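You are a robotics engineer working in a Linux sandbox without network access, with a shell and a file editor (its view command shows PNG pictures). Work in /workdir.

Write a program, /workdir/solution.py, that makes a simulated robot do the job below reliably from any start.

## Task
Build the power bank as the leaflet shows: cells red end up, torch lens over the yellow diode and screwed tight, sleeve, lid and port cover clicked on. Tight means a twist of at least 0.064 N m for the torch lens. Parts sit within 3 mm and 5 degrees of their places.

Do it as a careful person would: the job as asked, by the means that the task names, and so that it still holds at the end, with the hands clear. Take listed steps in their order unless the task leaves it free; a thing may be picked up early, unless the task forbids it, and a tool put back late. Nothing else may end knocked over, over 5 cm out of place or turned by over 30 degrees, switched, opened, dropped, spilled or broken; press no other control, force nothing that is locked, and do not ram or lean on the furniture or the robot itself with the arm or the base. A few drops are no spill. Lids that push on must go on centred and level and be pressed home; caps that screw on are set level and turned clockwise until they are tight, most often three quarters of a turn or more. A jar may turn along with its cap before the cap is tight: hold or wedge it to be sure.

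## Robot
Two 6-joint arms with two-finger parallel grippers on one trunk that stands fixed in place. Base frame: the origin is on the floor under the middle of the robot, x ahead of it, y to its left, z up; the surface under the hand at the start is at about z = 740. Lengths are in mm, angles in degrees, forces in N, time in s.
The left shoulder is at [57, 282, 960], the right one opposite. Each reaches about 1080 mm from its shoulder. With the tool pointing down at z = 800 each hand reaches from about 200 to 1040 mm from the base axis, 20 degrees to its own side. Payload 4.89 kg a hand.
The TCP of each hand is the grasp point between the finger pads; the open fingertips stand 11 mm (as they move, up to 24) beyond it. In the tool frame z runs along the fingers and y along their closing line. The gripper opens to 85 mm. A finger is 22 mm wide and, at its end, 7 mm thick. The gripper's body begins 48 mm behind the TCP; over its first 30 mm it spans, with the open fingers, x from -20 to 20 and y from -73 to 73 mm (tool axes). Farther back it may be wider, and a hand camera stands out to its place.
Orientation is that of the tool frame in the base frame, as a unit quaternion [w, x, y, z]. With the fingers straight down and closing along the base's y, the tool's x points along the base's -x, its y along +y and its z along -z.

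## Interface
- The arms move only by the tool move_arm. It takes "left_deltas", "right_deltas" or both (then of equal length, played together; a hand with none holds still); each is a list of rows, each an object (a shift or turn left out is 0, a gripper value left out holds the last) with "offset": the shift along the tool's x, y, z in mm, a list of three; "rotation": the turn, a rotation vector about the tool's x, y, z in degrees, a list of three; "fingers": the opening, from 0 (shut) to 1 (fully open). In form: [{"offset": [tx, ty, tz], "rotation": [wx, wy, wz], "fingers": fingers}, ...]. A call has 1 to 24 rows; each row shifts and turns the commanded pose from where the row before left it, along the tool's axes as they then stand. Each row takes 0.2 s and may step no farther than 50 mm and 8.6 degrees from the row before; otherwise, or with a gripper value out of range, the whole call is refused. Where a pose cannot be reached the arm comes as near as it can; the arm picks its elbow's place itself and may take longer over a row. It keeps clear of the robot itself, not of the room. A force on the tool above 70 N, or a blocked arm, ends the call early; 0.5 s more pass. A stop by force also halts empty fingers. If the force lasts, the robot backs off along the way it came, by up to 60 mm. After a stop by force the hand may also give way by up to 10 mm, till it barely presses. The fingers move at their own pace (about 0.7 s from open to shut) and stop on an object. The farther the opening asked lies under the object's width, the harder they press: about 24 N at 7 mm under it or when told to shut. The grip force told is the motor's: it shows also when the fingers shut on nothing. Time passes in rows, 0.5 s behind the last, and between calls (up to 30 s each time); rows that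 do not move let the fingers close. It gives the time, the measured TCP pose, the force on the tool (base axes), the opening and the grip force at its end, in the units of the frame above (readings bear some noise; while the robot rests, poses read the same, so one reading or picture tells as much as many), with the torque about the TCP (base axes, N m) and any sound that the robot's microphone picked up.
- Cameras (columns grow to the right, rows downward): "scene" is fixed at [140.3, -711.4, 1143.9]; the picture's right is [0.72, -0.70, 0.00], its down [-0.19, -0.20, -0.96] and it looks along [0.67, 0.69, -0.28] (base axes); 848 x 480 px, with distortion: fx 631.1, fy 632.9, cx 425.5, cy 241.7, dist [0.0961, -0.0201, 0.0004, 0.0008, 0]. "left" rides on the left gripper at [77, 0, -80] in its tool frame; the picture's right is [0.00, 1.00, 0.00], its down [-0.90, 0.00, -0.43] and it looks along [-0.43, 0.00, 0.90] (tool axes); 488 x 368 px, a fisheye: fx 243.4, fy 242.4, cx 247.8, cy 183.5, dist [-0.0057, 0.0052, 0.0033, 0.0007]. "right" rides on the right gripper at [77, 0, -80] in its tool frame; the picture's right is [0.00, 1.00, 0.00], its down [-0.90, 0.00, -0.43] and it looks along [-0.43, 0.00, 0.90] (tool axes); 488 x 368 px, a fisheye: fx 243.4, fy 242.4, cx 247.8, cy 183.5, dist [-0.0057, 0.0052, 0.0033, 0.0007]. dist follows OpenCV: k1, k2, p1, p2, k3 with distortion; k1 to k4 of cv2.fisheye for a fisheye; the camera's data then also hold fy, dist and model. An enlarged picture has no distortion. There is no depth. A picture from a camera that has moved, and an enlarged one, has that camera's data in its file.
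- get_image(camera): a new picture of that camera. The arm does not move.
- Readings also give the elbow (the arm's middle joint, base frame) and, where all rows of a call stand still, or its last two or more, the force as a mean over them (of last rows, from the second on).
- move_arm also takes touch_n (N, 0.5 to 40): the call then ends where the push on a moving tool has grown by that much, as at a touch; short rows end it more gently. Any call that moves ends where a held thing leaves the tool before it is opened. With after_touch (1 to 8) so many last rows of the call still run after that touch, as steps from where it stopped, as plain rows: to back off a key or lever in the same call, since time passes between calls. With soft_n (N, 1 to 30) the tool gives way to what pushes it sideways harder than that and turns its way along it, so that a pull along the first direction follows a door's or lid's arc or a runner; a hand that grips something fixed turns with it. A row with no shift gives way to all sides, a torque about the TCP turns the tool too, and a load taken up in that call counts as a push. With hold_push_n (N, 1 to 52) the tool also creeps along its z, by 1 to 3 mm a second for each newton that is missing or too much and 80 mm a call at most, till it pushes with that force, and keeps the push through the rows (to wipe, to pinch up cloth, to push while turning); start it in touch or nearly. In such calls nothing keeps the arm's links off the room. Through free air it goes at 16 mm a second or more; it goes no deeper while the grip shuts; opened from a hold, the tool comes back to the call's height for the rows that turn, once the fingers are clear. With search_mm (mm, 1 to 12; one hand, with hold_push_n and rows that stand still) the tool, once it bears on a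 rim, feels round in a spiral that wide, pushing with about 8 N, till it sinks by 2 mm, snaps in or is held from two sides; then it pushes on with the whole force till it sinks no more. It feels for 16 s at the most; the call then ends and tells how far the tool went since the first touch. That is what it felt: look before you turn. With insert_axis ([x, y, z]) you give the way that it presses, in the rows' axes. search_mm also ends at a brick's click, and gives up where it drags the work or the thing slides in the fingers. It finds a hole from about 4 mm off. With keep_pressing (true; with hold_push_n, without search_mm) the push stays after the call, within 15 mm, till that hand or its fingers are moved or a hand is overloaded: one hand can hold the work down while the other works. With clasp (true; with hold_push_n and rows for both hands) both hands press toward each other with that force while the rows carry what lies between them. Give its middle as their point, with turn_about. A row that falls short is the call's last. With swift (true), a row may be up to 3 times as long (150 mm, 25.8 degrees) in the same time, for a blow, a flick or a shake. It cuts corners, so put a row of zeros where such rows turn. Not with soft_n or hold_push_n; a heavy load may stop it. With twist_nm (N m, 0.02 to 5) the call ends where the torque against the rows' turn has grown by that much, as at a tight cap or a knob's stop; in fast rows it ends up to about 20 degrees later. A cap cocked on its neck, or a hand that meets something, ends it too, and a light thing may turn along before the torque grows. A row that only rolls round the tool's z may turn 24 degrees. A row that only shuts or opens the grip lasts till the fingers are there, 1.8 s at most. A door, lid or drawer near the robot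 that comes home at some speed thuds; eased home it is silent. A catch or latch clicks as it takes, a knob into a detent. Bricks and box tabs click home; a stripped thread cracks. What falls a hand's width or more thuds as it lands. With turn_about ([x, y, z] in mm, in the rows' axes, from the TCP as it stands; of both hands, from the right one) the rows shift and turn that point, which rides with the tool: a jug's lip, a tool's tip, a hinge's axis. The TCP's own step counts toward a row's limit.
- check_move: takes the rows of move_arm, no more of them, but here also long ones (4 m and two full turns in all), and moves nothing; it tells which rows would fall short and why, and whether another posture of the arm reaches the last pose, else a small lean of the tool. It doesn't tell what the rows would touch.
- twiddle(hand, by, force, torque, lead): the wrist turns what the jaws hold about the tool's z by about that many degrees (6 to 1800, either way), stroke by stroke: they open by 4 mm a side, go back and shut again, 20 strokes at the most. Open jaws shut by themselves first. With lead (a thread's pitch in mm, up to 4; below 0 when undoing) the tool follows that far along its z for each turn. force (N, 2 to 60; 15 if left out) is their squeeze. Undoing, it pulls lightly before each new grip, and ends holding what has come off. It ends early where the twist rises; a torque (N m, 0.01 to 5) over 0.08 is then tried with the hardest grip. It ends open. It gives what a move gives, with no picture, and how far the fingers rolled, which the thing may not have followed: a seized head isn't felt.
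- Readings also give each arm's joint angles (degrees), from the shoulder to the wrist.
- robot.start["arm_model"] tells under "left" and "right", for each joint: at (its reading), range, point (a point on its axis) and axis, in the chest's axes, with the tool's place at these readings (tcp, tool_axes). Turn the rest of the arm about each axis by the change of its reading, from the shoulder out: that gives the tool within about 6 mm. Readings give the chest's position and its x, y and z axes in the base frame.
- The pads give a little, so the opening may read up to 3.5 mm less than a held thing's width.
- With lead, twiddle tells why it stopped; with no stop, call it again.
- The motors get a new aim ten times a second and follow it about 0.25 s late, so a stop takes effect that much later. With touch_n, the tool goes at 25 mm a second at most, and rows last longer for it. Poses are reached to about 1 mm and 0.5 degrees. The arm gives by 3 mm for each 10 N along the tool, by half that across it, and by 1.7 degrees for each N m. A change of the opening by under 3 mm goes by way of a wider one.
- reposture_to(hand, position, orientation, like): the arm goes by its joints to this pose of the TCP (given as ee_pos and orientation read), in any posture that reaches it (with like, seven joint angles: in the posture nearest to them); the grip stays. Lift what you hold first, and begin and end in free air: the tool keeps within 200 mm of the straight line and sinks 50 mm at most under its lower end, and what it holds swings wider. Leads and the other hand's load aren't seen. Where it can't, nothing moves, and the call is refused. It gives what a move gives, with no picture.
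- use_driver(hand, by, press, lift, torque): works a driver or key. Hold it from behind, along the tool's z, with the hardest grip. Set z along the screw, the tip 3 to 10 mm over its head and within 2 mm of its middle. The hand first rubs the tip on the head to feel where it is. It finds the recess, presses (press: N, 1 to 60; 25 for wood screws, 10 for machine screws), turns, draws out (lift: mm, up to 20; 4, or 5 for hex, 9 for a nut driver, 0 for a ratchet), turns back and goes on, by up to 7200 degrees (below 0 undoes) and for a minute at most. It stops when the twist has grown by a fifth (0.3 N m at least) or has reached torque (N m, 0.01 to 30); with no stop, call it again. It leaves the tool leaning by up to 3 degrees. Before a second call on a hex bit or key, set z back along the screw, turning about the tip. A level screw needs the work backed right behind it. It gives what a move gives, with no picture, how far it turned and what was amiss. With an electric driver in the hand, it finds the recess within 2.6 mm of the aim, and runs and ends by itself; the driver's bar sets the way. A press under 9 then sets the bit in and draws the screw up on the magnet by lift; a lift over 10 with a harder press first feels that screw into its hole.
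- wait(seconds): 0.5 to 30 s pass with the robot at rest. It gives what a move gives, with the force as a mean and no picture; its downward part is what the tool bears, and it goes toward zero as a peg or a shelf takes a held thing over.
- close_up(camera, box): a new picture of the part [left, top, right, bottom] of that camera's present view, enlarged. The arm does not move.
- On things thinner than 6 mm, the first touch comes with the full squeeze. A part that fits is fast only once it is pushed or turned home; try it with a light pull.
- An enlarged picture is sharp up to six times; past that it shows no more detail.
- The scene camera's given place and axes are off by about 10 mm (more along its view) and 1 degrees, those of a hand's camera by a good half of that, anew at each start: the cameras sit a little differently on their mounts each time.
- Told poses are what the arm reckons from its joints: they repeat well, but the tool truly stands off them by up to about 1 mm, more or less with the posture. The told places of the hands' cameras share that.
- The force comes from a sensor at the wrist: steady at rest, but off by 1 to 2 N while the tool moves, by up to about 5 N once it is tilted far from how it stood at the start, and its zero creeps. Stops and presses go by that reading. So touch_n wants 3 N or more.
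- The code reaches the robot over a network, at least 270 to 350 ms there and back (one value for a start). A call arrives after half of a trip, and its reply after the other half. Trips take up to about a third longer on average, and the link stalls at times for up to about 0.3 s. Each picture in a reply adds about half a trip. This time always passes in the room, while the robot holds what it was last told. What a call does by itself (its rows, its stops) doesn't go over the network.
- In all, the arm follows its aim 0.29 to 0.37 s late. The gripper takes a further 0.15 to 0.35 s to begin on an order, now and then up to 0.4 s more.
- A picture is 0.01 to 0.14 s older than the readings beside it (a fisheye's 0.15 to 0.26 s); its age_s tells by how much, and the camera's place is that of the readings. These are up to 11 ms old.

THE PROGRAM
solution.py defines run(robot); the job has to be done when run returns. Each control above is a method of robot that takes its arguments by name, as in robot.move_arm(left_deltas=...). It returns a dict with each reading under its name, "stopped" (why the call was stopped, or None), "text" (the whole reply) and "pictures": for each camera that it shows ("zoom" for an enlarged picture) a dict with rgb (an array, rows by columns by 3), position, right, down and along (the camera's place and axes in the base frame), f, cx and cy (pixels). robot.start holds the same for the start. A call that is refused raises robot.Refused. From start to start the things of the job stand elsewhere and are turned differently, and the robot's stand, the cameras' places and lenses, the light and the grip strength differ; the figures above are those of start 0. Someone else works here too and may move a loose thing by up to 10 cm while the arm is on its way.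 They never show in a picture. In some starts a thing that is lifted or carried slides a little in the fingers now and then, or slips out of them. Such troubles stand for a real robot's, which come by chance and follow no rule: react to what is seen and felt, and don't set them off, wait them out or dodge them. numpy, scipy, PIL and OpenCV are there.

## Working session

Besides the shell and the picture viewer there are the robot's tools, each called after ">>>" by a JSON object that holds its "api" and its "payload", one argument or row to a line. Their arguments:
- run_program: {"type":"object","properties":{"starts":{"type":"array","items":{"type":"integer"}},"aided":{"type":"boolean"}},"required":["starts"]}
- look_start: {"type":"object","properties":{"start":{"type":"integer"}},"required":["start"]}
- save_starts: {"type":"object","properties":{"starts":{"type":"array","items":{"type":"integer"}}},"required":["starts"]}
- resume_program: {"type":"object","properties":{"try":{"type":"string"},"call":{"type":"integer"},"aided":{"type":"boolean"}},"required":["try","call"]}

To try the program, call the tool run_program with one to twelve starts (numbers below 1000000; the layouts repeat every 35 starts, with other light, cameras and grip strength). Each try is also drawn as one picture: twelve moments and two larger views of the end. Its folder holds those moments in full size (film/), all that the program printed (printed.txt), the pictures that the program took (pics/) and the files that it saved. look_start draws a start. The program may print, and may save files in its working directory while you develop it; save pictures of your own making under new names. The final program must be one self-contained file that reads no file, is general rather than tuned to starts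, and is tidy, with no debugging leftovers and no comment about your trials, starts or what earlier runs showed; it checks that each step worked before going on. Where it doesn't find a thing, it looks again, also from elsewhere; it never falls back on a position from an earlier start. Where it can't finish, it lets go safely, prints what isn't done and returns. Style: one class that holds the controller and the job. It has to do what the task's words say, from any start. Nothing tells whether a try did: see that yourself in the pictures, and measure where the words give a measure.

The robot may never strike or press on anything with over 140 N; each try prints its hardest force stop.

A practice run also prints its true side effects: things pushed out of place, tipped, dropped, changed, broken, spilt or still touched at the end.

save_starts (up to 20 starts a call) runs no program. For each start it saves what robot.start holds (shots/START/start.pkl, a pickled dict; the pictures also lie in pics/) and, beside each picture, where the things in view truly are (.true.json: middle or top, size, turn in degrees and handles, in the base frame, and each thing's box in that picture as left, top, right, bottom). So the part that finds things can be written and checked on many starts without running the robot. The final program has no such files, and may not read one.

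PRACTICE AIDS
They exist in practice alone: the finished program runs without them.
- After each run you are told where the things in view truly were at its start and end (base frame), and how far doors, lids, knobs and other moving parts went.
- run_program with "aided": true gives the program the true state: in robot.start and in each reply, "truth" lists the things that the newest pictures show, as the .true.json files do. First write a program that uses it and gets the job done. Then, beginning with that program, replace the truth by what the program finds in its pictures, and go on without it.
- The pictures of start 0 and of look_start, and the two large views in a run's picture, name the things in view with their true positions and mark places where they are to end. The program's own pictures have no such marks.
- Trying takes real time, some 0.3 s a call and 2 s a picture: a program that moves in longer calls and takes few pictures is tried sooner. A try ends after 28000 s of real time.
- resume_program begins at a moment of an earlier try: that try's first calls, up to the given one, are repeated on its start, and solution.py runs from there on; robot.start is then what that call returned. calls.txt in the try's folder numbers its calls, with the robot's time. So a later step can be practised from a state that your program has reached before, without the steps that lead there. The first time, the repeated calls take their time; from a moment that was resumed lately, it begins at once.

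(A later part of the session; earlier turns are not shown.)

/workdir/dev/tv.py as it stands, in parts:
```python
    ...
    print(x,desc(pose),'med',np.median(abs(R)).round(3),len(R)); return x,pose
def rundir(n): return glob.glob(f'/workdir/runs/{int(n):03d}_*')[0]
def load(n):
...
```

View /workdir/runs/028_start1/film.png

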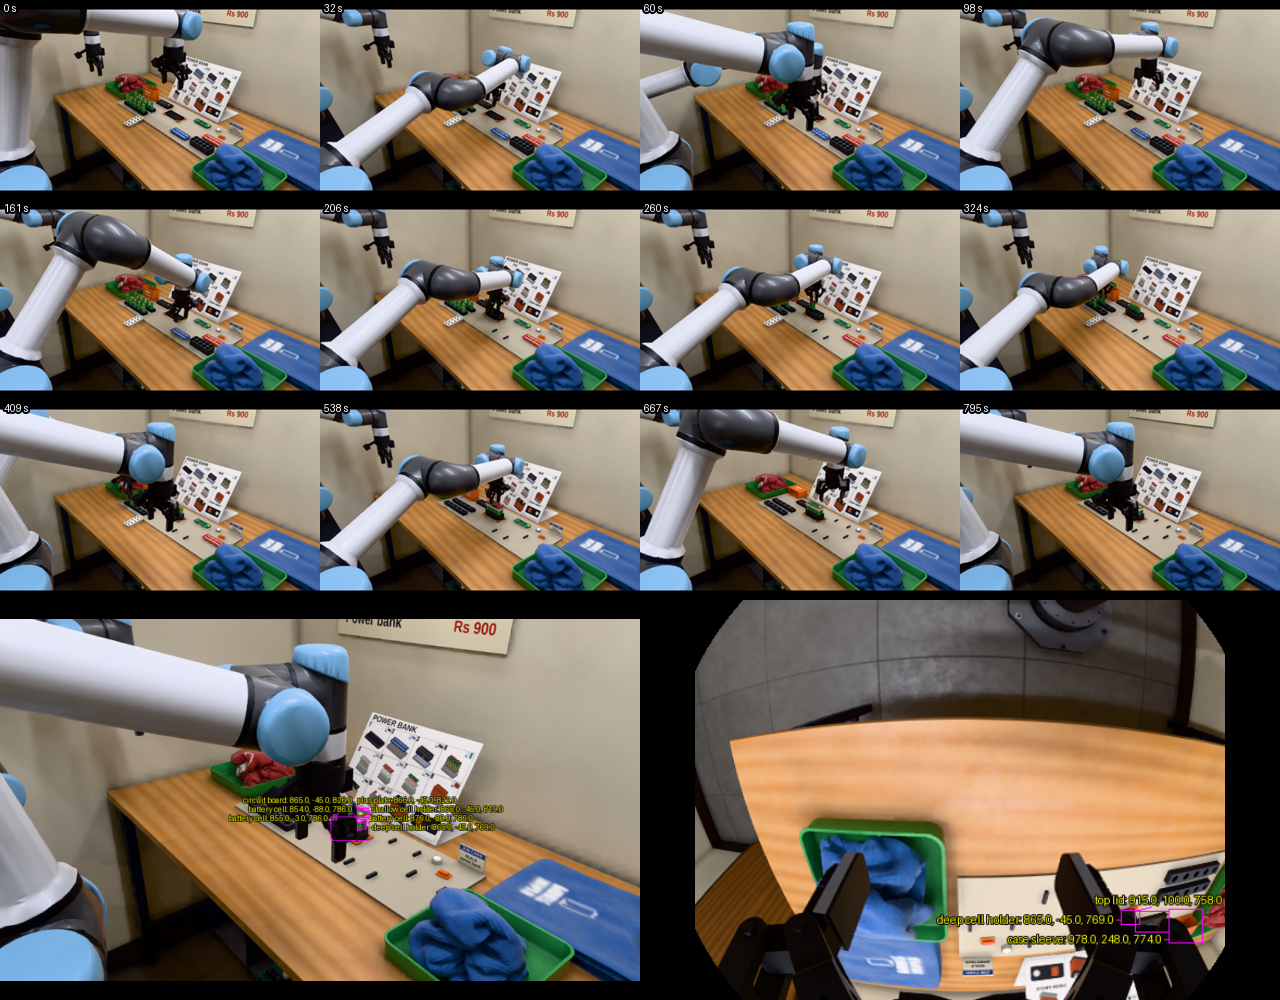

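```bash
cd /workdir; sed -n 400,425p runs/028_start1/log.txt | cut -c1-220; echo; sed -n 394,440p runs/028_start10/log.txt | cut -c1-220; echo; sed -n 454,505p runs/028_start7/log.txt | cut -c1-220
```

```text
    ===== STEP 15 sleeve at call 229 real 468
    attempt at call 229
    plan sleeve [914.74 240.83 747.93] yaw 90.0 tilt 0.0 0.1s left cost 31.2 grasp [-5.67  0.   76.82] tilt 16 open 68 rolls -92 -72
230 t577/470 r sight_stack>travel>travel n18 at [459.6, -399.1, 1019.8] F [0.3, -0.7, -0.5] Tz 0.0 w 84.8  
231 t582/473 l sight_stack>travel n20 at [866.5, -39.3, 895.2] F [0.3, -0.8, -0.6] Tz -0.01 w 85.3  
232 pic#72 left sight_stack>look
    measure circuit board [865.29 -44.62 821.87] yaw -90.2 tilt 0.1 d [ 0.13 -0.52 -1.13] [ 0.01  0.08 -0.15] sc 0.91 | mid [865.3 -44.6 822.7] true [865.0, -45.0, 826.0] -90.0 0
233 t586/476 l pick>travel n13 at [915.5, 246.4, 854.3] F [0.8, -0.7, -0.4] Tz -0.07 w 68.4  
234 pic#73 left pick>look
    detect sleeve ['[914.65 240.45 747.94] yaw 90.0 tilt 0.0 sc 1.00'] | mid [914.6 240.4 784.9] true [915.0, 240.0, 785.0] -90.0 0
235 t590/478 l pick>lower n7 at [915.1, 246.0, 826.1] F [0.2, 0.1, -0.2] Tz -0.03 w 68.4  
    lowered True off [ 0.45 -0.09  1.34] [-0.07  0.29  0.11] slack 60
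236 t592/481 l pick>grip n1 at [915.0, 246.0, 826.4] F [-0.2, -0.5, 1.6] Tz -0.05 w 51.5  
237 t594/483 l travel n15 at [911.5, 223.1, 908.5] F [0.7, 0.0, -2.2] Tz -0.02 w 0.0 stopped in row 8 (left hand): the held thing left the tool; the commanded pose is now the measured one 
    TROUBLE the sleeve left the fingers
238 t600/486 l survey>visit>travel n18 at [857.1, 230.7, 975.6] F [0.5, -0.1, -0.3] Tz -0.04 w 85.3  
239 pic#74 left survey>visit>look
240 t604/489 l survey>visit>travel n12 at [867.0, 184.3, 974.9] F [-0.1, 0.6, -0.5] Tz -0.02 w 85.3  
241 pic#75 left survey>visit>look
242 t610/493 l survey>visit>travel n19 at [886.3, 266.9, 974.6] F [-0.5, -0.5, -0.7] Tz -0.03 w 85.3  
243 pic#76 left survey>visit>look
244 t615/496 l visit>travel>travel n16 at [459.8, 400.2, 1020.3] F [1.0, -0.4, -0.7] Tz -0.02 w 85.3  
245 t618/497 r survey>visit>travel n9 at [623.7, -340.8, 972.2] F [0.2, -0.4, -1.4] Tz 0.02 w 84.8  
246 pic#77 right survey>visit>look
247 t621/499 r survey>visit>travel n10 at [833.9, -339.5, 972.4] F [-0.1, 0.3, -0.3] Tz 0.0 w 84.8  
248 pic#78 right survey>visit>look

    ===== STEP 15 sleeve at call 223 real 447
    attempt at call 223
    plan sleeve [964.73 140.95 747.8 ] yaw 90.1 tilt 0.0 0.1s None
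    plan sleeve [964.73 140.95 747.8 ] yaw 90.1 tilt 0.0 1.9s left cost 36.1 grasp [10.91  0.   77.29] tilt 32 open 68 rolls 91 -9
224 t551/452 r pick>travel>travel n18 at [459.4, -398.8, 1019.8] F [0.0, 0.2, 0.3] Tz -0.02 w 85.3  
225 t557/454 l pick>travel n23 at [964.0, 150.1, 853.6] F [-1.1, 0.9, 0.2] Tz 0.12 w 68.3  
226 pic#71 left pick>look
    detect sleeve ['[964.71 141.63 748.29] yaw 90.1 tilt 0.0 sc 1.00'] | mid [964.7 141.6 785.3] true [965.0, 140.0, 785.0] -90.0 0
227 t560/457 l pick>lower n7 at [964.2, 150.9, 825.5] F [-1.3, 0.7, -0.1] Tz 0.14 w 68.3  
    lowered True off [-0.48 -1.64 -0.08] [-0.13  0.1   0.01] slack 9
228 t562/459 l pick>grip n1 at [964.4, 151.0, 826.0] F [-1.4, 0.6, -0.3] Tz 0.18 w 51.7  
229 t566/463 l put_aside>travel n16 at [618.8, 124.9, 906.7] F [-0.9, 0.3, -1.3] Tz 0.09 w 51.7  
230 pic#72 left put_aside>measure_hold>look
    measure sleeve [613.75 115.88 828.34] yaw 60.3 tilt 0.6 d [ 0.48 -0.1  -1.06] [-0.03  0.63  0.17] sc 0.91 | mid [613.9 116.2 865.3] true [614.0, 116.0, 866.0] -120.0 0
231 t571/467 l put_aside>lower n17 at [619.5, 124.4, 827.8] F [-1.6, 0.5, -0.8] Tz 0.13 w 51.7  
    lowered True off [ 0.29  0.32 -0.66] [-0.05  0.06  0.13] slack 268
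232 t574/469 l put_aside>lower n11 at [619.4, 123.9, 818.8] F [-1.6, 1.2, 0.5] Tz 0.17 w 51.7 TOUCH 
    lowered True off [ 0.19 -0.18  4.34] [-0.17  0.3   0.13] slack 271
233 t576/470 l put_aside>let_go n4 at [618.9, 124.4, 848.8] F [-1.3, 0.0, -0.9] Tz 0.08 w 66.0  
    attempt at call 233
    plan sleeve [614.46 115.78 740.  ] yaw 60.1 tilt 0.0 0.0s right cost 22.1 grasp [ 0.    0.   74.59] tilt 0 open 68 rolls 26 81
    measure circuit board [ 914.55 -144.83  823.06] yaw -90.4 tilt 0.2 d [0.05 0.56 0.06] [ 0.03  0.2  -0.26] sc 0.95 | mid [ 914.5 -144.8  823.9] true [915.0, -145.0, 826.0] -90.0 0
234 t581/473 l pick>travel>travel n19 at [460.0, 400.0, 1020.1] F [0.2, -0.1, 0.6] Tz 0.0 w 66.0  
235 t586/475 r pick>travel n20 at [613.1, 116.5, 845.5] F [-0.3, 0.0, 0.6] Tz -0.01 w 68.0  
236 pic#73 right pick>look
    detect sleeve ['[614.26 115.17 740.6 ] yaw 59.7 tilt 0.0 sc 0.99'] | mid [614.3 115.2 777.6] true [614.0, 115.0, 777.0] -120.0 0
237 t590/478 r pick>lower n9 at [613.7, 115.8, 813.4] F [0.2, -0.5, 0.8] Tz -0.01 w 68.0  
    lowered True off [-0.56  0.63 -1.79] [-0.06  0.1  -0.01] slack 151
238 t592/480 r pick>grip n1 at [613.7, 115.8, 813.6] F [-0.2, 0.1, 0.3] Tz 0.01 w 51.7  
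239 t596/483 r travel n17 at [914.6, -144.2, 916.0] F [0.2, -0.2, -0.1] Tz -0.01 w 51.7  
240 pic#74 right insert>measure_hold>look
    measure sleeve [ 914.36 -144.32  843.19] yaw 89.5 tilt 0.2 d [0.09 0.24 1.78] [-0.17 -0.12 -0.07] sc 0.90 | mid [ 914.3 -144.3  880.2] true [914.0, -144.0, 879.0] -90.0 0
241 t599/485 r insert n5 at [914.1, -144.1, 901.8] F [0.6, 0.0, -0.2] Tz 0.0 w 51.7  
242 t605/491 r insert>lower n24 at [914.7, -144.5, 839.0] F [0.3, 0.0, 0.0] Tz -0.02 w 51.7  
243 t606/493 r insert>lower n4 at [915.1, -144.3, 831.6] F [1.8, 0.2, -1.2] Tz -0.02 w 51.7 TOUCH {'heard': 'snap'}
    lowered True off [0.1  0.46 3.79] [0.17 0.04 0.11] slack 20
244 t608/500 r click_home>ease n4 at [915.1, -144.3, 831.6] F [1.1, -0.4, -2.4] Tz -0.02 w 51.7  
245 t610/507 r click_home>ease n5 at [914.9, -144.3, 833.9] F [-0.1, 0.3, -6.1] Tz -0.02 w 51.7  
246 t612/512 r click_home n4 at [915.1, -144.0, 831.8] F [0.0, 0.3, -3.0] Tz -0.02 w 51.7  
247 t614/516 r let_go n4 at [914.7, -144.3, 863.1] F [0.0, 0.3, -0.2] Tz -0.03 w 63.9  
248 t617/518 r confirm>travel n6 at [914.7, -144.4, 897.9] F [-0.1, -0.2, -0.3] Tz -0.04 w 84.7  
249 pic#75 right confirm>look
    measure sleeve [ 914.78 -144.71  758.91] yaw 89.5 tilt 0.1 d [ 0.12 -0.23  0.91] [ 0.1   0.04 -0.14] sc 1.00 | mid [ 914.8 -144.7  795.9] true [915.0, -145.0, 795.0] -90.0 0
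    ===== STEP 16 lid at call 249 real 518
    attempt at call 249
    plan lid [964.46   1.35 748.33] yaw -89.8 tilt 0.0 0.2s None
    plan lid [964.46   1.35 748.33] yaw -89.8 tilt 0.0 5.1s None

    ===== STEP 17 torch lens at call 265 real 553
    attempt at call 265
    plan torch lens [ 924.14 -199.18  747.99] yaw -0.0 tilt 0.0 0.0s None
    plan torch lens [ 924.14 -199.18  747.99] yaw -0.0 tilt 0.0 0.2s right cost 19.4 grasp [ 0.    0.   26.93] tilt 0 open 41 rolls 9 21
266 t648/556 l pick>travel>travel n18 at [459.0, 398.7, 1019.5] F [-0.1, -0.4, 0.0] Tz 0.02 w 85.3  
267 t653/559 r pick>travel n19 at [923.7, -197.7, 852.9] F [0.6, 1.2, 0.4] Tz 0.01 w 41.1  
268 pic#79 right pick>look
    detect torch lens ['[ 924.74 -198.88  748.02] yaw -0.0 tilt 0.0 sc 1.00'] 
269 t658/562 r pick>lower n17 at [924.4, -197.9, 774.0] F [0.3, 1.2, 0.1] Tz 0.0 w 41.1  
    lowered True off [-0.34  0.98 -0.95] [-0.16  0.33 -0.09] slack 32
270 t660/563 r pick>grip n1 at [924.5, -197.8, 774.1] F [0.1, 1.5, -0.1] Tz 0.01 w 24.7  
271 t664/567 r put_aside>travel n16 at [564.2, -204.1, 856.2] F [1.0, 1.5, 0.1] Tz 0.01 w 24.7  
272 pic#80 right put_aside>measure_hold>look
    measure torch lens [ 565.7  -203.55  829.53] yaw 0.2 tilt 0.4 d [1.4  0.49 0.26] [ 0.02 -0.15 -0.  ] sc 0.96 
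273 t669/571 r put_aside>lower n17 at [563.4, -204.2, 776.3] F [0.4, 1.2, 0.0] Tz 0.01 w 24.7  
    lowered True off [-0.08  0.55 -0.38] [-0.13 -0.38 -0.26] slack 381
274 t672/574 r put_aside>lower n11 at [563.1, -204.4, 766.0] F [0.4, 0.9, 0.6] Tz 0.01 w 24.7 TOUCH 
    lowered True off [-0.38  0.35  3.32] [-0.13 -0.38 -0.26] slack 383
275 t674/575 r put_aside>let_go n4 at [563.0, -204.5, 795.7] F [0.4, 1.2, -0.7] Tz 0.0 w 39.3  
    attempt at call 275
    plan torch lens [ 564.81 -204.27  740.  ] yaw -0.0 tilt 0.0 0.0s left cost 20.4 grasp [ 0.    0.   26.93] tilt 0 open 41 rolls -4 -12
276 t678/577 r sight_stack>travel>travel n14 at [460.0, -400.5, 1019.8] F [0.2, 1.3, 0.1] Tz 0.01 w 39.3  
277 t683/580 l sight_stack>travel n19 at [859.9, 18.4, 928.7] F [-0.4, 0.1, 0.7] Tz 0.01 w 85.3  
278 pic#81 left sight_stack>look
    measure lid [865.32  56.26 826.31] yaw -90.4 tilt 0.1 d [-0.04 -0.14 -1.19] [-0.13  0.01 -0.26] sc 0.95 
279 t688/584 l pick>travel n15 at [564.5, -204.9, 851.9] F [-0.3, -0.2, 0.6] Tz 0.02 w 41.1  
280 pic#82 left pick>look
    detect torch lens ['[ 563.43 -203.97  740.03] yaw -0.0 tilt 0.0 sc 1.00'] 
281 t694/589 l pick>lower n21 at [563.5, -204.3, 766.3] F [-0.5, -0.3, 0.2] Tz 0.03 w 41.1  
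    lowered True off [ 0.07 -0.33 -0.66] [-0.04 -0.1  -0.  ] slack 125
282 t696/591 l pick>grip n1 at [563.5, -204.3, 766.2] F [-0.4, -0.1, 0.0] Tz 0.03 w 24.7  
283 t701/594 l travel n17 at [865.1, 18.2, 887.3] F [-0.9, 0.0, 0.4] Tz 0.02 w 24.7  
284 pic#83 left insert>measure_hold>look
    measure torch lens [865.66  18.35 860.55] yaw -30.3 tilt 0.4 d [0.38 0.3  0.18] [ 0.02 -0.18 -0.  ] sc 0.84 
285 t703/597 l insert n5 at [864.1, 17.1, 878.1] F [0.0, -0.3, -0.1] Tz 0.0 w 24.7  
286 t706/600 l insert>lower n8 at [864.3, 17.7, 869.3] F [0.1, -0.5, 0.5] Tz 0.01 w 24.7 TOUCH 
    lowered True off [-0.37 -0.46  4.04] [-0.27 -0.23 -0.09] slack 13
287 t737/643 l screw_on n0 at [864.4, 17.3, 867.8] F [-0.5, 0.0, 0.2] Tz 0.03 w 37.7  {'fingers rolled': 500.0, 'strokes': 4}
288 t777/691 l screw_on n0 at [864.6, 17.2, 866.4] F [-0.3, 0.0, 0.2] Tz 0.03 w 37.7  {'fingers rolled': 500.0, 'strokes': 4}
289 t801/718 l screw_on n0 at [864.4, 17.4, 866.6] F [-0.2, -0.2, 0.2] Tz 0.03 w 37.7 the twist at the wrist rose to the torque asked for {'fingers rolled': 61.0, 'strokes': 3}
290 t804/720 l screw_on n13 at [864.5, 17.4, 866.9] F [-0.6, 0.0, -0.1] Tz 0.01 w 37.7  
291 t807/723 l screw_on>grip n1 at [864.5, 17.4, 866.9] F [-0.3, -0.3, -0.4] Tz 0.01 w 24.7  
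292 t809/727 l screw_on n6 at [864.5, 17.4, 866.9] F [-0.5, 0.0, -0.1] Tz 0.12 w 24.7  
293 t811/730 l let_go n4 at [864.7, 17.2, 896.4] F [-0.2, 0.0, -0.2] Tz 0.0 w 37.7  
294 t815/732 l confirm>travel n6 at [858.2, 19.5, 932.0] F [-0.8, 0.1, -0.2] Tz 0.0 w 85.3  
295 pic#84 left confirm>look
    measure torch lens [863.65  17.53 841.79] yaw -30.4 tilt 0.0 d [-0.86 -1.35  0.29] [ 0.01 -0.01 -0.  ] sc 1.00 
    ===== STEP 18 port cover at call 295 real 733
    attempt at call 295
    plan port cover [ 950.32 -285.38  744.81] yaw 102.4 tilt 0.0 0.0s None
    plan port cover [ 950.32 -285.38  744.81] yaw 102.4 tilt 0.0 0.8s None
296 t818/735 r withdraw>travel n5 at [459.9, -400.3, 1019.8] F [0.6, 0.7, 0.3] Tz -0.01 w 39.3  
```

```bash
cd /workdir; for r in 1 10 7 22; do echo == $r; grep "measure_hold" -A1 runs/028_start$r/log.txt | grep "measure " | cut -c1-200; done; grep -h "lowered" runs/028_start1/log.txt runs/028_start10/log.txt | cut -c1-120
```

```text
== 1
    measure minus plate [865.63 -44.23 832.36] yaw 90.0 tilt 0.3 d [-0.46 -0.16 -0.26] [-0.16 -0.17  0.04] sc 1.00 | mid [865.6 -44.2 833.4] true [865.0, -45.0, 833.0] -90.0 0
    measure deep holder [864.97 -43.57 829.4 ] yaw 90.3 tilt 0.3 d [ 0.78  0.07 -0.2 ] [ 0.04 -0.19 -0.19] sc 0.89 | mid [865.  -43.6 844.4] true [865.0, -44.0, 844.0] -90.0 0
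    measure cell [876.05  -1.36 829.38] yaw 30.4 tilt 0.4 d [ 0.62  0.47 -0.71] [ 0.35 -0.19 -0.  ] sc 1.00 | mid [876.1  -1.5 861.9] true [876.0, -2.0, 862.0] -41.0 0
    measure cell [869.06 -24.98 832.88] yaw 30.6 tilt 0.7 d [ 0.01  0.73 -0.63] [ 0.51 -0.01  0.  ] sc 1.00 | mid [869.2 -25.4 865.4] true [869.0, -25.0, 866.0] 83.0 1
    measure cell [876.88 -44.62 833.7 ] yaw 15.7 tilt 0.5 d [0.84 0.74 0.1 ] [ 0.51 -0.1  -0.  ] sc 1.00 | mid [876.9 -44.9 866.2] true [877.0, -45.0, 867.0] -103.0 0
    measure cell [875.65 -66.75 833.56] yaw 15.2 tilt 0.2 d [-0.32  0.06 -0.24] [ 0.28 -0.04 -0.  ] sc 1.00 | mid [875.6 -66.9 866.1] true [875.0, -67.0, 866.0] 21.0 0
    measure cell [876.42 -88.28 834.36] yaw 15.3 tilt 0.6 d [ 1.16 -0.27 -0.73] [-0.52 -0.17  0.  ] sc 1.00 | mid [876.3 -87.9 866.9] true [876.0, -88.0, 867.0] -151.0 1
    measure cell [854.38  -1.83 835.07] yaw 15.1 tilt 0.8 d [0.11 0.92 0.27] [ 0.87 -0.01 -0.  ] sc 1.00 | mid [854.5  -2.2 867.6] true [854.0, -2.0, 868.0] -26.0 1
    measure cell [844.91 -19.89 833.97] yaw -30.1 tilt 0.6 d [-1.17 -0.32 -0.22] [-0.58  0.44 -0.  ] sc 1.00 | mid [845.2 -19.8 866.5] true [845.0, -21.0, 867.0] -153.0 0
    measure cell [855.89 -44.47 833.31] yaw -30.0 tilt 0.6 d [ 0.76  0.99 -0.48] [0.31 0.18 0.  ] sc 1.00 | mid [856.  -44.8 865.8] true [856.0, -46.0, 866.0] -28.0 0
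    measure cell [854.75 -66.79 833.19] yaw -29.4 tilt 0.2 d [ 0.54  0.46 -0.92] [-0.    0.14 -0.  ] sc 1.00 | mid [854.8 -66.7 865.7] true [855.0, -68.0, 866.0] 115.0 0
    measure cell [852.24 -86.84 832.14] yaw -29.7 tilt 0.2 d [ 0.79  0.1  -0.77] [-0.38  0.04  0.  ] sc 1.00 | mid [852.3 -86.8 864.6] true [852.0, -88.0, 865.0] -120.0 0
    measure shallow holder [866.   -47.35 834.66] yaw 89.9 tilt 1.2 d [-1.55 -0.28  0.36] [-0.94  0.43  0.35] sc 0.98 | mid [865.9 -47.3 840.4] true [866.0, -48.0, 845.0] -90.0 2
    measure plus plate [866.25 -45.71 843.98] yaw 89.9 tilt 0.3 d [-0.61 -0.49 -0.05] [-0.15  0.09 -0.23] sc 1.00 | mid [866.2 -45.7 845. ] true [866.0, -46.0, 845.0] -90.0 0
    measure circuit board [866.61 -44.88 844.05] yaw -90.0 tilt 0.6 d [-0.02  0.77 -0.45] [ 0.11  0.59 -0.21] sc 0.89 | mid [866.6 -44.9 844.9] true [866.0, -46.0, 849.0] -90.0 0
== 10
    measure minus plate [ 915.   -144.52  832.73] yaw 90.0 tilt 0.2 d [-0.64  0.23  0.61] [-0.12  0.21 -0.18] sc 1.00 | mid [ 915.  -144.5  833.7] true [915.0, -145.0, 833.0] -90.0 0
    measure deep holder [ 914.55 -143.61  830.53] yaw 89.8 tilt 0.3 d [0.34 0.3  0.63] [-0.05 -0.34 -0.07] sc 0.88 | mid [ 914.6 -143.7  845.5] true [915.0, -144.0, 845.0] -90.0 0
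    measure cell [ 925.17 -101.53  830.38] yaw 15.3 tilt 0.6 d [ 0.22 -0.06 -0.04] [-0.27  0.2   0.  ] sc 1.00 | mid [ 925.2 -101.2  862.9] true [925.0, -102.0, 863.0] -57.0 1
    measure cell [ 925.28 -122.2   833.55] yaw 15.5 tilt 0.8 d [ 0.58 -0.07  0.27] [-0.34  0.19  0.  ] sc 1.00 | mid [ 925.5 -121.8  866.1] true [925.0, -122.0, 867.0] 68.0 1
    measure cell [ 925.65 -144.74  833.78] yaw 15.0 tilt 0.5 d [ 0.96 -0.12  0.07] [-0.5 -0.1  0. ] sc 1.00 | mid [ 925.5 -144.5  866.3] true [926.0, -145.0, 866.0] -104.0 0
    measure cell [ 923.01 -166.39  834.73] yaw 14.8 tilt 0.7 d [0.52 0.52 0.14] [-0.31  0.19  0.  ] sc 1.00 | mid [ 923.2 -166.   867.2] true [923.0, -166.0, 867.0] 21.0 1
    measure cell [ 925.02 -187.02  832.98] yaw 15.2 tilt 0.2 d [ 0.36  0.09 -0.53] [-0.44  0.17  0.  ] sc 1.00 | mid [ 925.1 -186.9  865.5] true [925.0, -187.0, 866.0] -151.0 0
    measure cell [ 902.79 -101.4   833.21] yaw 15.4 tilt 0.2 d [-0.03  0.26 -0.79] [-0.15  0.02  0.  ] sc 1.00 | mid [ 902.7 -101.5  865.7] true [903.0, -102.0, 865.0] -26.0 0
    measure cell [ 903.63 -123.93  834.02] yaw 15.0 tilt 0.5 d [ 0.2  -0.03 -0.78] [-0.58 -0.17  0.  ] sc 1.00 | mid [ 903.5 -123.7  866.5] true [904.0, -124.0, 867.0] 162.0 1
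    measure cell [ 903.18 -144.75  833.51] yaw 15.3 tilt 0.3 d [-0.22  0.19  0.31] [-0.28  0.25  0.  ] sc 1.00 | mid [ 903.2 -144.6  866. ] true [903.0, -145.0, 866.0] -73.0 0
    measure cell [ 904.41 -166.59  834.6 ] yaw 15.1 tilt 0.9 d [0.54 0.16 0.18] [-0.38 -0.18  0.  ] sc 1.00 | mid [ 904.1 -166.1  867.1] true [904.0, -167.0, 867.0] 130.0 1
    measure cell [ 903.05 -187.05  834.28] yaw 15.4 tilt 0.3 d [0.66 0.13 0.49] [-0.37 -0.22  0.  ] sc 1.00 | mid [ 903.  -186.9  866.8] true [903.0, -187.0, 867.0] -104.0 0
    measure shallow holder [ 913.95 -143.88  834.1 ] yaw 89.7 tilt 0.3 d [0.66 0.36 0.5 ] [-0.08 -0.16 -0.13] sc 0.99 | mid [ 913.9 -143.9  839.8] true [914.0, -144.0, 844.0] -90.0 0
    measure plus plate [ 912.99 -144.65  844.59] yaw 90.0 tilt 0.2 d [-0.    0.21  1.07] [-0.05 -0.03  0.04] sc 1.00 | mid [ 913.  -144.7  845.6] true [913.0, -145.0, 845.0] -90.0 0
    measure circuit board [ 913.78 -144.44  844.44] yaw -90.1 tilt 0.5 d [-0.66 -0.54 -0.93] [-0.04  0.44 -0.29] sc 0.98 | mid [ 913.8 -144.4  845.2] true [914.0, -145.0, 848.0] -90.0 0
    measure sleeve [613.75 115.88 828.34] yaw 60.3 tilt 0.6 d [ 0.48 -0.1  -1.06] [-0.03  0.63  0.17] sc 0.91 | mid [613.9 116.2 865.3] true [614.0, 116.0, 866.0] -120.0 0
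    measure sleeve [ 914.36 -144.32  843.19] yaw 89.5 tilt 0.2 d [0.09 0.24 1.78] [-0.17 -0.12 -0.07] sc 0.90 | mid [ 914.3 -144.3  880.2] true [914.0, -144.0, 879.0] -90.0 0
== 7
    measure minus plate [864.92  55.63 831.38] yaw -90.0 tilt 0.2 d [ 0.44  0.04 -0.64] [-0.04  0.24 -0.11] sc 0.99 | mid [864.9  55.6 832.4] true [865.0, 55.0, 833.0] -90.0 0
    measure deep holder [865.74  56.02 829.41] yaw -90.0 tilt 0.4 d [-0.32  0.04 -0.1 ] [-0.18  0.16  0.13] sc 0.86 | mid [865.8  55.9 844.4] true [865.0, 56.0, 845.0] -90.0 1
    measure cell [874.49  98.72 829.49] yaw -75.0 tilt 1.2 d [-0.44 -1.15 -0.21] [-1.12  0.12 -0.  ] sc 1.00 | mid [875.2  98.9 862. ] true [875.0, 98.0, 862.0] -42.0 1
    measure cell [875.57  77.38 832.94] yaw -75.0 tilt 0.5 d [ 0.    0.1  -0.56] [-0.27 -0.14  0.  ] sc 1.00 | mid [875.8  77.5 865.4] true [876.0, 76.0, 866.0] 83.0 0
    measure cell [875.3   56.1  834.34] yaw -75.0 tilt 1.1 d [-0.41 -0.7   0.24] [-0.95  0.24  0.  ] sc 1.00 | mid [875.9  56.1 866.8] true [876.0, 56.0, 867.0] -89.0 1
    measure cell [874.1   34.83 833.64] yaw -75.0 tilt 0.3 d [ 0.06 -0.09 -0.56] [-0.36 -0.12  0.  ] sc 1.00 | mid [874.3  34.9 866.1] true [874.0, 34.0, 867.0] 36.0 0
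    measure cell [875.21  12.33 833.26] yaw -30.2 tilt 0.5 d [ 0.47  0.37 -0.15] [-0.28 -0.14  0.  ] sc 1.00 | mid [875.3  12.6 865.8] true [875.0, 12.0, 867.0] -106.0 0
    measure cell [853.91  98.45 833.39] yaw -15.2 tilt 0.8 d [ 0.37 -0.11 -0.31] [-0.7  -0.03  0.  ] sc 1.00 | mid [854.   98.9 865.9] true [854.0, 98.0, 866.0] 34.0 1
    measure cell [853.65  77.06 833.6 ] yaw -14.9 tilt 0.2 d [-0.32  0.09 -0.2 ] [-0.47 -0.02  0.  ] sc 1.00 | mid [853.7  77.2 866.1] true [854.0, 76.0, 867.0] 132.0 0
    measure cell [853.43  55.43 833.37] yaw -15.2 tilt 0.5 d [-0.76 -0.18 -0.53] [-0.65  0.14  0.  ] sc 1.00 | mid [853.5  55.7 865.9] true [854.0, 55.0, 866.0] -58.0 1
    measure cell [854.07  33.98 832.89] yaw -15.1 tilt 0.5 d [ 0.19  0.07 -0.11] [-0.54  0.08  0.  ] sc 1.00 | mid [854.2  34.2 865.4] true [854.0, 34.0, 866.0] 130.0 0
    measure cell [853.17  13.79 833.75] yaw -14.9 tilt 0.6 d [-0.29  0.39 -0.36] [0.21 0.09 0.  ] sc 1.00 | mid [853.2  13.5 866.2] true [854.0, 13.0, 867.0] -38.0 1
    measure shallow holder [865.26  55.78 833.28] yaw -90.3 tilt 0.3 d [ 0.72  0.27 -0.8 ] [ 0.03 -0.36 -0.05] sc 0.92 | mid [865.3  55.8 839. ] true [865.0, 55.0, 844.0] -90.0 0
    measure plus plate [864.96  55.98 845.19] yaw -90.0 tilt 0.4 d [ 0.4   0.1  -0.35] [-0.02  0.44  0.1 ] sc 0.97 | mid [865.   56.  846.2] true [865.0, 55.0, 845.0] -90.0 0
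    measure circuit board [865.5   56.39 843.21] yaw -90.1 tilt 0.3 d [-0.82  0.24 -1.45] [0.01 0.05 0.13] sc 0.91 | mid [865.5  56.4 844. ] true [865.0, 56.0, 847.0] -90.0 0
    measure sleeve [865.38  56.21 842.03] yaw -89.6 tilt 0.2 d [0.39 0.08 0.11] [-0.1   0.15  0.38] sc 0.91 | mid [865.4  56.1 879. ] true [865.0, 55.0, 879.0] -90.0 0
    measure lid [865.71  55.6  845.55] yaw -90.4 tilt 0.1 d [-0.   -0.09  0.04] [-0.04  0.05 -0.12] sc 0.95 
    measure torch lens [ 565.7  -203.55  829.53] yaw 0.2 tilt 0.4 d [1.4  0.49 0.26] [ 0.02 -0.15 -0.  ] sc 0.96 
    measure torch lens [865.66  18.35 860.55] yaw -30.3 tilt 0.4 d [0.38 0.3  0.18] [ 0.02 -0.18 -0.  ] sc 0.84 
== 22
    measure minus plate [865.11   4.19 832.28] yaw 90.0 tilt 0.2 d [-0.46 -0.01  0.26] [-0.14  0.22 -0.01] sc 0.99 | mid [865.1   4.2 833.3] true [865.0, 5.0, 833.0] -90.0 0
    lowered True off [0.15 0.38 0.12] [0.16 0.16 0.22] slack 192
    lowered True off [-0.23 -0.01  0.27] [ 0.08 -0.25  0.09] slack 35
    lowered True off [ 1.04 -0.47 -0.36] [-0.08 -0.07 -0.44] slack 221
    lowered True off [-0.11 -0.26  2.7 ] [-0.04 -0.19 -0.16] slack 35
    lowered True off [ 0.4  -0.24 -0.39] [ 0.02 -0.07  0.25] slack 57
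    lowered True off [-0.54 -0.56 -0.17] [ 0.13 -0.14 -0.15] slack 38
    lowered True off [-0.06 -0.07  0.1 ] [ 0.11  0.04 -0.02] slack 68
    lowered True off [-0.08 -0.41 -0.55] [-0.09  0.22  0.28] slack 10
    lowered True off [-0.27 -0.22 -0.18] [ 0.11 -0.03  0.09] slack 32
    lowered True off [ 0.06  0.04 -0.93] [-0.15  0.08 -0.03] slack 56
    lowered True off [ 0.2  -0.02  0.01] [-0.1  -0.04 -0.02] slack 42
    lowered True off [-0.27 -0.03 -0.59] [-0.15 -0.14  0.01] slack 27
    lowered True off [-0.48  0.12  0.12] [-0.05  0.04 -0.  ] slack 7
    lowered True off [-0.44  0.12 -0.32] [-0.06  0.   -0.01] slack 75
    lowered True off [ 0.29 -0.45 -0.99] [ 0.01 -0.   -0.02] slack 16
    lowered True off [-0.04  0.04 -0.53] [-0.09  0.21  0.05] slack 19
    lowered True off [ 1.   -0.42  0.11] [-0.14 -0.32 -0.07] slack 148
    lowered True off [-0.28 -0.15  0.05] [-0.07 -0.22  0.08] slack 9
    lowered True off [-0.59  0.21 -0.19] [-0.22  0.01 -0.18] slack 240
    lowered True off [ 0.5   0.06 -0.18] [-0.24 -0.02  0.03] slack 37
    lowered True off [-0.51 -0.2   0.32] [ 0.11 -0.14 -0.23] slack 196
    lowered True off [-0.53  0.47 -0.21] [ 0.23  0.02 -0.13] slack 25
    lowered True off [-0.18 -0.1   0.32] [ 0.01 -0.03  0.  ] slack 255
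    lowered True off [ 0.03 -0.28 -0.68] [ 0.04  0.06 -0.05] slack 14
    lowered True off [ 1.44 -0.06  0.05] [-0.23 -0.21 -0.12] slack 188
    lowered True off [0.4  0.05 3.04] [-0.11 -0.3   0.02] slack 27
    lowered True off [-0.1   0.01  0.14] [ 0.08 -0.09 -0.08] slack 139
    lowered True off [0.14 0.01 1.14] [ 0.07  0.17 -0.11] slack 29
    lowered True off [-0.23 -0.13 -0.36] [-0.08  0.08 -0.06] slack 32
    lowered True off [ 0.02 -0.42  1.53] [-0.05  0.22  0.18] slack 27
    lowered True off [ 0.45 -0.09  1.34] [-0.07  0.29  0.11] slack 60
    lowered True off [ 0.32  0.59 -0.42] [-0.16 -0.   -0.06] slack 167
    lowered True off [-0.1   0.39 -0.18] [ 0.2   0.13 -0.  ] slack 26
    lowered True off [-0.09  0.55 -0.75] [-0.34  0.07  0.15] slack 198
    lowered True off [0.15 0.52 3.32] [ 0.05 -0.34  0.21] slack 25
    lowered True off [-0.38 -0.12 -0.29] [ 0.15 -0.14  0.02] slack 63
    lowered True off [ 0.33 -0.07 -0.2 ] [-0.27  0.15 -0.06] slack 34
    lowered True off [ 0.07 -0.26 -0.49] [ 0.03 -0.07  0.44] slack 117
    lowered True off [ 0.41  0.08 -0.32] [ 0.14  0.06 -0.29] slack 42
    lowered True off [-0.46  0.01  0.12] [0.08 0.08 0.18] slack 44
    lowered True off [-0.12 -0.32 -0.13] [-0.    0.08 -0.17] slack 48
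    lowered True off [-0.16 -0.25 -0.1 ] [0.07 0.15 0.06] slack 59
    lowered True off [-0.06  0.67 -0.33] [ 0.11 -0.06  0.12] slack 17
    lowered True off [-0.11 -0.12  0.51] [ 0.06 -0.18  0.18] slack 23
    lowered True off [ 0.22 -0.07 -0.84] [ 0.09  0.14 -0.27] slack 61
    lowered True off [ 0.08 -0.3   0.8 ] [ 0.01 -0.   -0.2 ] slack 36
    lowered True off [ 0.18 -0.1  -0.22] [-0.18 -0.14  0.15] slack 16
    lowered True off [-0.   -0.25  0.42] [-0.14  0.25  0.26] slack 35
    lowered True off [0.01 0.08 0.35] [-0.22 -0.05  0.1 ] slack 97
    lowered True off [ 0.04 -0.1  -0.5 ] [ 0.26 -0.02 -0.09] slack 12
    lowered True off [-0.09  0.59 -0.8 ] [-0.13 -0.15 -0.12] slack 31
    lowered True off [ 0.23  0.33 -0.08] [0.07 0.3  0.13] slack 12
    lowered True off [0.4  0.33 0.04] [ 0.05 -0.11 -0.01] slack 111
    lowered True off [-0.11 -0.51 -0.09] [-0.18  0.23 -0.12] slack 24
    lowered True off [-0.27 -0.11 -0.78] [ 0.05 -0.13  0.13] slack 79
    lowered True off [ 0.02 -0.74 -0.86] [-0.07 -0.23 -0.09] slack 204
    lowered True off [-0.47  0.26  3.6 ] [ 0.24 -0.16  0.02] slack 21
    lowered True off [ 0.05  0.33 -0.92] [-0.24  0.08  0.18] slack 93
    lowered True off [0.13 0.26 2.09] [ 0.13 -0.11 -0.26] slack 20
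    lowered True off [-0.07 -0.54  0.65] [-0.04  0.08 -0.27] slack 9
    lowered True off [ 0.27 -0.06  2.48] [0.16 0.13 0.01] slack 40
    lowered True off [-0.48 -1.64 -0.08] [-0.13  0.1   0.01] slack 9
    lowered True off [ 0.29  0.32 -0.66] [-0.05  0.06  0.13] slack 268
    lowered True off [ 0.19 -0.18  4.34] [-0.17  0.3   0.13] slack 271
    lowered True off [-0.56  0.63 -1.79] [-0.06  0.1  -0.01] slack 151
    lowered True off [0.1  0.46 3.79] [0.17 0.04 0.11] slack 20
```

```bash
cd /workdir; cat truthlist.py; python truthlist.py 2>/dev/null | cut -c1-330 | head -40; grep -n "found\|pic#" runs/028_start22/log.txt | cut -c1-120 | sed -n 14,70p; grep "found port\|found torch" runs/028_*/log.txt
```

```text
import json,pickle,numpy as np
for s in range(35):
    T={}
    for c in ['scene','left','right']:
        for t in json.load(open(f'shots/{s}/pics/000_{c}.true.json'))['things']:
            T[(t['name'],tuple(t['centre']))]=t
    m=[k[1] for k in T if k[0]=='minus plate'][0]
    off=np.array(m[:2])-[760,-200]
    nom=[(x,y) for x in (745,805) for y in (255,213,171,129,87)]
    odd=[]
    for k in T:
        if k[0]=='battery cell':
            p=np.array(k[1][:2])-off
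            if min(np.hypot(*(p-n)) for n in nom)>1: odd.append((*[int(v) for v in p],int(k[1][2]),T[k]['tilt']))
    st=pickle.load(open(f'shots/{s}/start.pkl','rb'))
    h=[(k[0][:4],*[int(v) for v in np.array(k[1][:2])-off],T[k]['tilt']) for k in T if 'holder' in k[0]]
    print(s,off.astype(int),h,odd,set(k[0] for k in T)-{'battery cell','minus plate','plus plate','circuit board','case sleeve','deep cell holder','shallow cell holder'} or '',[int(v) for v in st['left_ee_pos']],[int(v) for v in st['right_ee_pos']],[int(v) for v in st['chest position']])
0 [0 0] [('deep', 755, -356, 0), ('shal', 634, -77, 0)] []  [643, 273, 984] [533, -171, 1069] [0, 0, 959]
1 [0 0] [('deep', 760, -340, 0), ('shal', 652, 51, 4)] []  [553, 245, 998] [638, -258, 1064] [0, 0, 960]
2 [   0 -100] [('deep', 735, -331, 0), ('shal', 728, -64, 0)] [(756, 302, 780, 0), (849, 62, 780, 0)]  [545, 127, 1089] [638, -387, 1056] [0, 0, 960]
3 [ 0 50] [('deep', 732, -330, 0), ('shal', 648, -166, 0)] []  [562, 290, 987] [631, -172, 1033] [0, 0, 959]
4 [0 0] [('deep', 651, -59, 4), ('shal', 623, -176, 0)] []  [647, 227, 1090] [582, -238, 1032] [0, 0, 960]
5 [0 0] [('deep', 682, -25, 8), ('shal', 842, -200, 0)] []  [669, 354, 1069] [520, -207, 1019] [0, 0, 960]
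6 [0 0] [('deep', 631, -112, 0), ('shal', 645, 12, 0)] [(1076, 232, 772, 0)]  [627, 337, 1046] [643, -275, 981] [0, 0, 960]
7 [  0 100] [('deep', 698, -346, 10), ('shal', 842, -200, 0)] [(750, 283, 780, 0)]  [607, 387, 992] [647, -203, 1055] [0, 0, 960]
8 [  0 100] [('deep', 632, -265, 0), ('shal', 751, -60, 0)] []  [678, 368, 997] [418, -559, 1093] [0, 0, 959]
9 [0 0] [('deep', 760, -340, 0), ('shal', 707, -73, 0)] []  [523, 200, 1018] [511, -228, 1070] [0, 0, 959]
10 [  50 -100] [('deep', 737, -332, 0), ('shal', 651, 16, 0)] []  [542, 143, 1080] [662, -303, 1005] [0, 0, 960]
11 [  50 -100] [('deep', 716, -320, 0), ('shal', 747, 6, 0)] []  [592, 205, 1039] [583, -327, 988] [0, 0, 960]
12 [ 0 50] [('deep', 621, -103, 0), ('shal', 684, 16, 9)] []  [592, 329, 1081] [667, -211, 1048] [0, 0, 960]
13 [0 0] [('deep', 660, -331, 4), ('shal', 710, -85, 0)] []  [667, 366, 1017] [531, -177, 1039] [0, 0, 960]
14 [ 50 -50] [('deep', 665, -242, 5), ('shal', 842, -200, 0)] []  [522, 206, 1045] [665, -391, 1067] [0, 0, 959]
15 [  50 -100] [('deep', 754, -352, 0), ('shal', 645, -140, 0)] [(754, 301, 780, 0)]  [606, 253, 1011] [508, -236, 1089] [0, 0, 960]
16 [ 50 -50] [('deep', 695, -64, 7), ('shal', 650, -176, 4)] []  [525, 194, 1069] [522, -202, 994] [0, 0, 960]
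17 [0 0] [('deep', 825, -195, 0), ('shal', 694, -59, 7)] [(755, 297, 780, 0)]  [554, 235, 1071] [531, -177, 1057] [0, 0, 960]
18 [0 0] [('deep', 623, -313, 0), ('shal', 710, 5, 0)] [(852, 62, 780, 0)]  [560, 272, 991] [587, -220, 1053] [0, 0, 960]
19 [   0 -100] [('deep', 760, -340, 0), ('shal', 661, -154, 5)] []  [677, 245, 1026] [551, -251, 1054] [0, 0, 960]
20 [ 0 50] [('deep', 777, -49, 0), ('shal', 842, -200, 0)] []  [523, 301, 1040] [538, -152, 1080] [0, 0, 960]
21 [0 0] [('deep', 692, -68, 7), ('shal', 842, -200, 0)] []  [621, 246, 1091] [637, -320, 1025] [0, 0, 959]
22 [ 0 50] [('deep', 1023, -338, 5), ('shal', 744, -6, 0)] [(838, 67, 780, 0)]  [508, 311, 1042] [541, -146, 1070] [0, 0, 960]
23 [ 0 50] [('deep', 726, -357, 0), ('shal', 678, 18, 6)] []  [667, 408, 992] [681, -264, 1059] [0, 0, 959]
24 [0 0] [('deep', 680, -318, 5), ('shal', 763, 2, 0)] [(760, 310, 780, 0), (972, 61, 780, 0)]  [572, 285, 996] [598, -183, 1044] [0, 0, 960]
25 [   0 -100] [('deep', 760, -340, 0), ('shal', 615, -250, 0)] [(862, 61, 780, 0)]  [525, 194, 1067] [548, -260, 1074] [0, 0, 960]
26 [0 0] [('deep', 616, -215, 0), ('shal', 702, -65, 11)] []  [684, 317, 1016] [634, -269, 1032] [0, 0, 959]
27 [  50 -100] [('deep', 778, -45, 0), ('shal', 645, 60, 0)] []  [712, 257, 990] [642, -307, 1032] [0, 0, 960]
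28 [  0 100] [('deep', 657, -176, 5), ('shal', 637, 54, 0)] []  [566, 367, 995] [645, -170, 1016] [0, 0, 960]
29 [0 0] [('deep', 642, -105, 0), ('shal', 693, 5, 7)] []  [632, 240, 1024] [609, -254, 1090] [0, 0, 960]
30 [ 0 50] [('deep', 651, -120, 4), ('shal', 842, -200, 0)] []  [623, 273, 1062] [652, -173, 1009] [0, 0, 960]
31 [ 50 -50] [('deep', 733, -67, 0), ('shal', 703, -315, 8)] []  [300, 509, 985] [703, -310, 1022] [0, 0, 960]
32 [0 0] [('deep', 724, -330, 0), ('shal', 672, -58, 7)] [(837, 67, 780, 0)]  [505, 242, 1048] [589, -246, 1040] [0, 0, 960]
33 [  0 -50] [('deep', 665, -91, 0), ('shal', 616, -295, 0)] []  [612, 187, 1069] [636, -402, 1043] [0, 0, 960]
34 [0 0] [('deep', 675, -370, 5), ('shal', 647, -204, 0)] []  [676, 335, 983] [645, -217, 1059] [0, 0, 960]
39:31 pic#13 left calibrate>visit>look
41:33 pic#14 left calibrate>visit>look
53:36 pic#15 right survey>visit>look
55:38 pic#16 right survey>visit>look
57:40 pic#17 right survey>visit>look
59:42 pic#18 right survey>visit>look
62:45 pic#19 left survey>visit>look
64:47 pic#20 left survey>visit>look
66:49 pic#21 left survey>visit>look
68:51 pic#22 left survey>visit>look
69:    found sleeve [915.24 289.08 748.15] yaw 90.0 tilt 0.0
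70:    found deep holder [1022.54 -288.98  744.67] yaw 118.9 tilt 6.1
71:    found shallow holder [744.21  43.47 748.38] yaw 145.5 tilt 0.0
72:    found minus plate [ 761.21 -149.92  755.59] yaw 90.1 tilt 0.0
73:    found plus plate [ 842.31 -290.48  757.11] yaw 90.0 tilt 0.0
74:    found circuit board [ 925.87 -150.51  755.88] yaw -89.9 tilt 0.0
75:    found cell [744.35 178.33 747.99] yaw 0.0 tilt 0.0
76:    found cell [744.24 220.37 747.99] yaw 0.0 tilt 0.0
77:    found cell [744.35 136.35 747.99] yaw 0.0 tilt 0.0
78:    found cell [804.67 178.18 747.99] yaw 0.0 tilt 0.0
79:    found cell [804.65 220.08 747.99] yaw 0.0 tilt 0.0
80:    found cell [837.74 116.31 747.99] yaw 0.0 tilt 0.0
81:    found cell [744.7  262.26 747.99] yaw 0.0 tilt 0.0
82:    found cell [744.83 304.21 747.99] yaw 0.0 tilt 0.0
83:    found cell [804.69 262.27 747.99] yaw 0.0 tilt 0.0
84:    found cell [804.66 304.22 747.99] yaw 0.0 tilt 0.0
85:    found port cover [ 925.84 -315.5   747.98] yaw 0.0 tilt 0.0
86:    found torch lens [ 925.51 -250.48  747.99] yaw 0.0 tilt 0.0
89:54 pic#23 right survey>visit>look
91:56 pic#24 right survey>visit>look
93:58 pic#25 right survey>visit>look
95:60 pic#26 right survey>visit>look
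98:63 pic#27 left survey>visit>look
100:65 pic#28 left survey>visit>look
102:67 pic#29 left survey>visit>look
104:69 pic#30 left survey>visit>look
106:71 pic#31 left survey>visit>look
108:73 pic#32 left survey>visit>look
109:    found lid [ 925.83 -154.15  735.97] yaw -90.0 tilt 0.5
114:76 pic#33 right sight_stack>look
117:78 pic#34 right pick>look
123:82 pic#35 right insert>measure_hold>look
130:87 pic#36 right confirm>look
runs/028_start1/log.txt:    found port cover [ 902.77 -343.55  748.  ] yaw 97.5 tilt 0.0
runs/028_start1/log.txt:    found torch lens [ 934.59 -297.64  747.98] yaw 0.0 tilt 0.0
runs/028_start10/log.txt:    found port cover [ 974.2  -464.45  747.99] yaw -0.2 tilt 0.0
runs/028_start10/log.txt:    found torch lens [ 960.73 -400.38  747.99] yaw 0.1 tilt 0.0
runs/028_start22/log.txt:    found port cover [ 925.84 -315.5   747.98] yaw 0.0 tilt 0.0
runs/028_start22/log.txt:    found torch lens [ 925.51 -250.48  747.99] yaw 0.0 tilt 0.0
runs/028_start7/log.txt:    found port cover [ 950.32 -285.38  744.81] yaw 102.4 tilt 0.0
runs/028_start7/log.txt:    found torch lens [ 924.14 -199.18  747.99] yaw -0.0 tilt 0.0
```

```bash
cd /workdir; sed -i "s#def rundir(n): return glob.glob(f'/workdir/runs/{int(n):03d}_\*')\[0\]#def rundir(n):\n    a=str(n).split('/'); return glob.glob(f'/workdir/runs/{int(a[0]):03d}_start'+(a[1] if a[1:] else '*'))[0]#" dev/tv.py; python dev/tv.py 28/22 4 480 15-22 27-30; cp tmp/a.png tmp/b.png;  python dev/tv.py 28/7 4 480 15-18
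```

```text
(no output)
```

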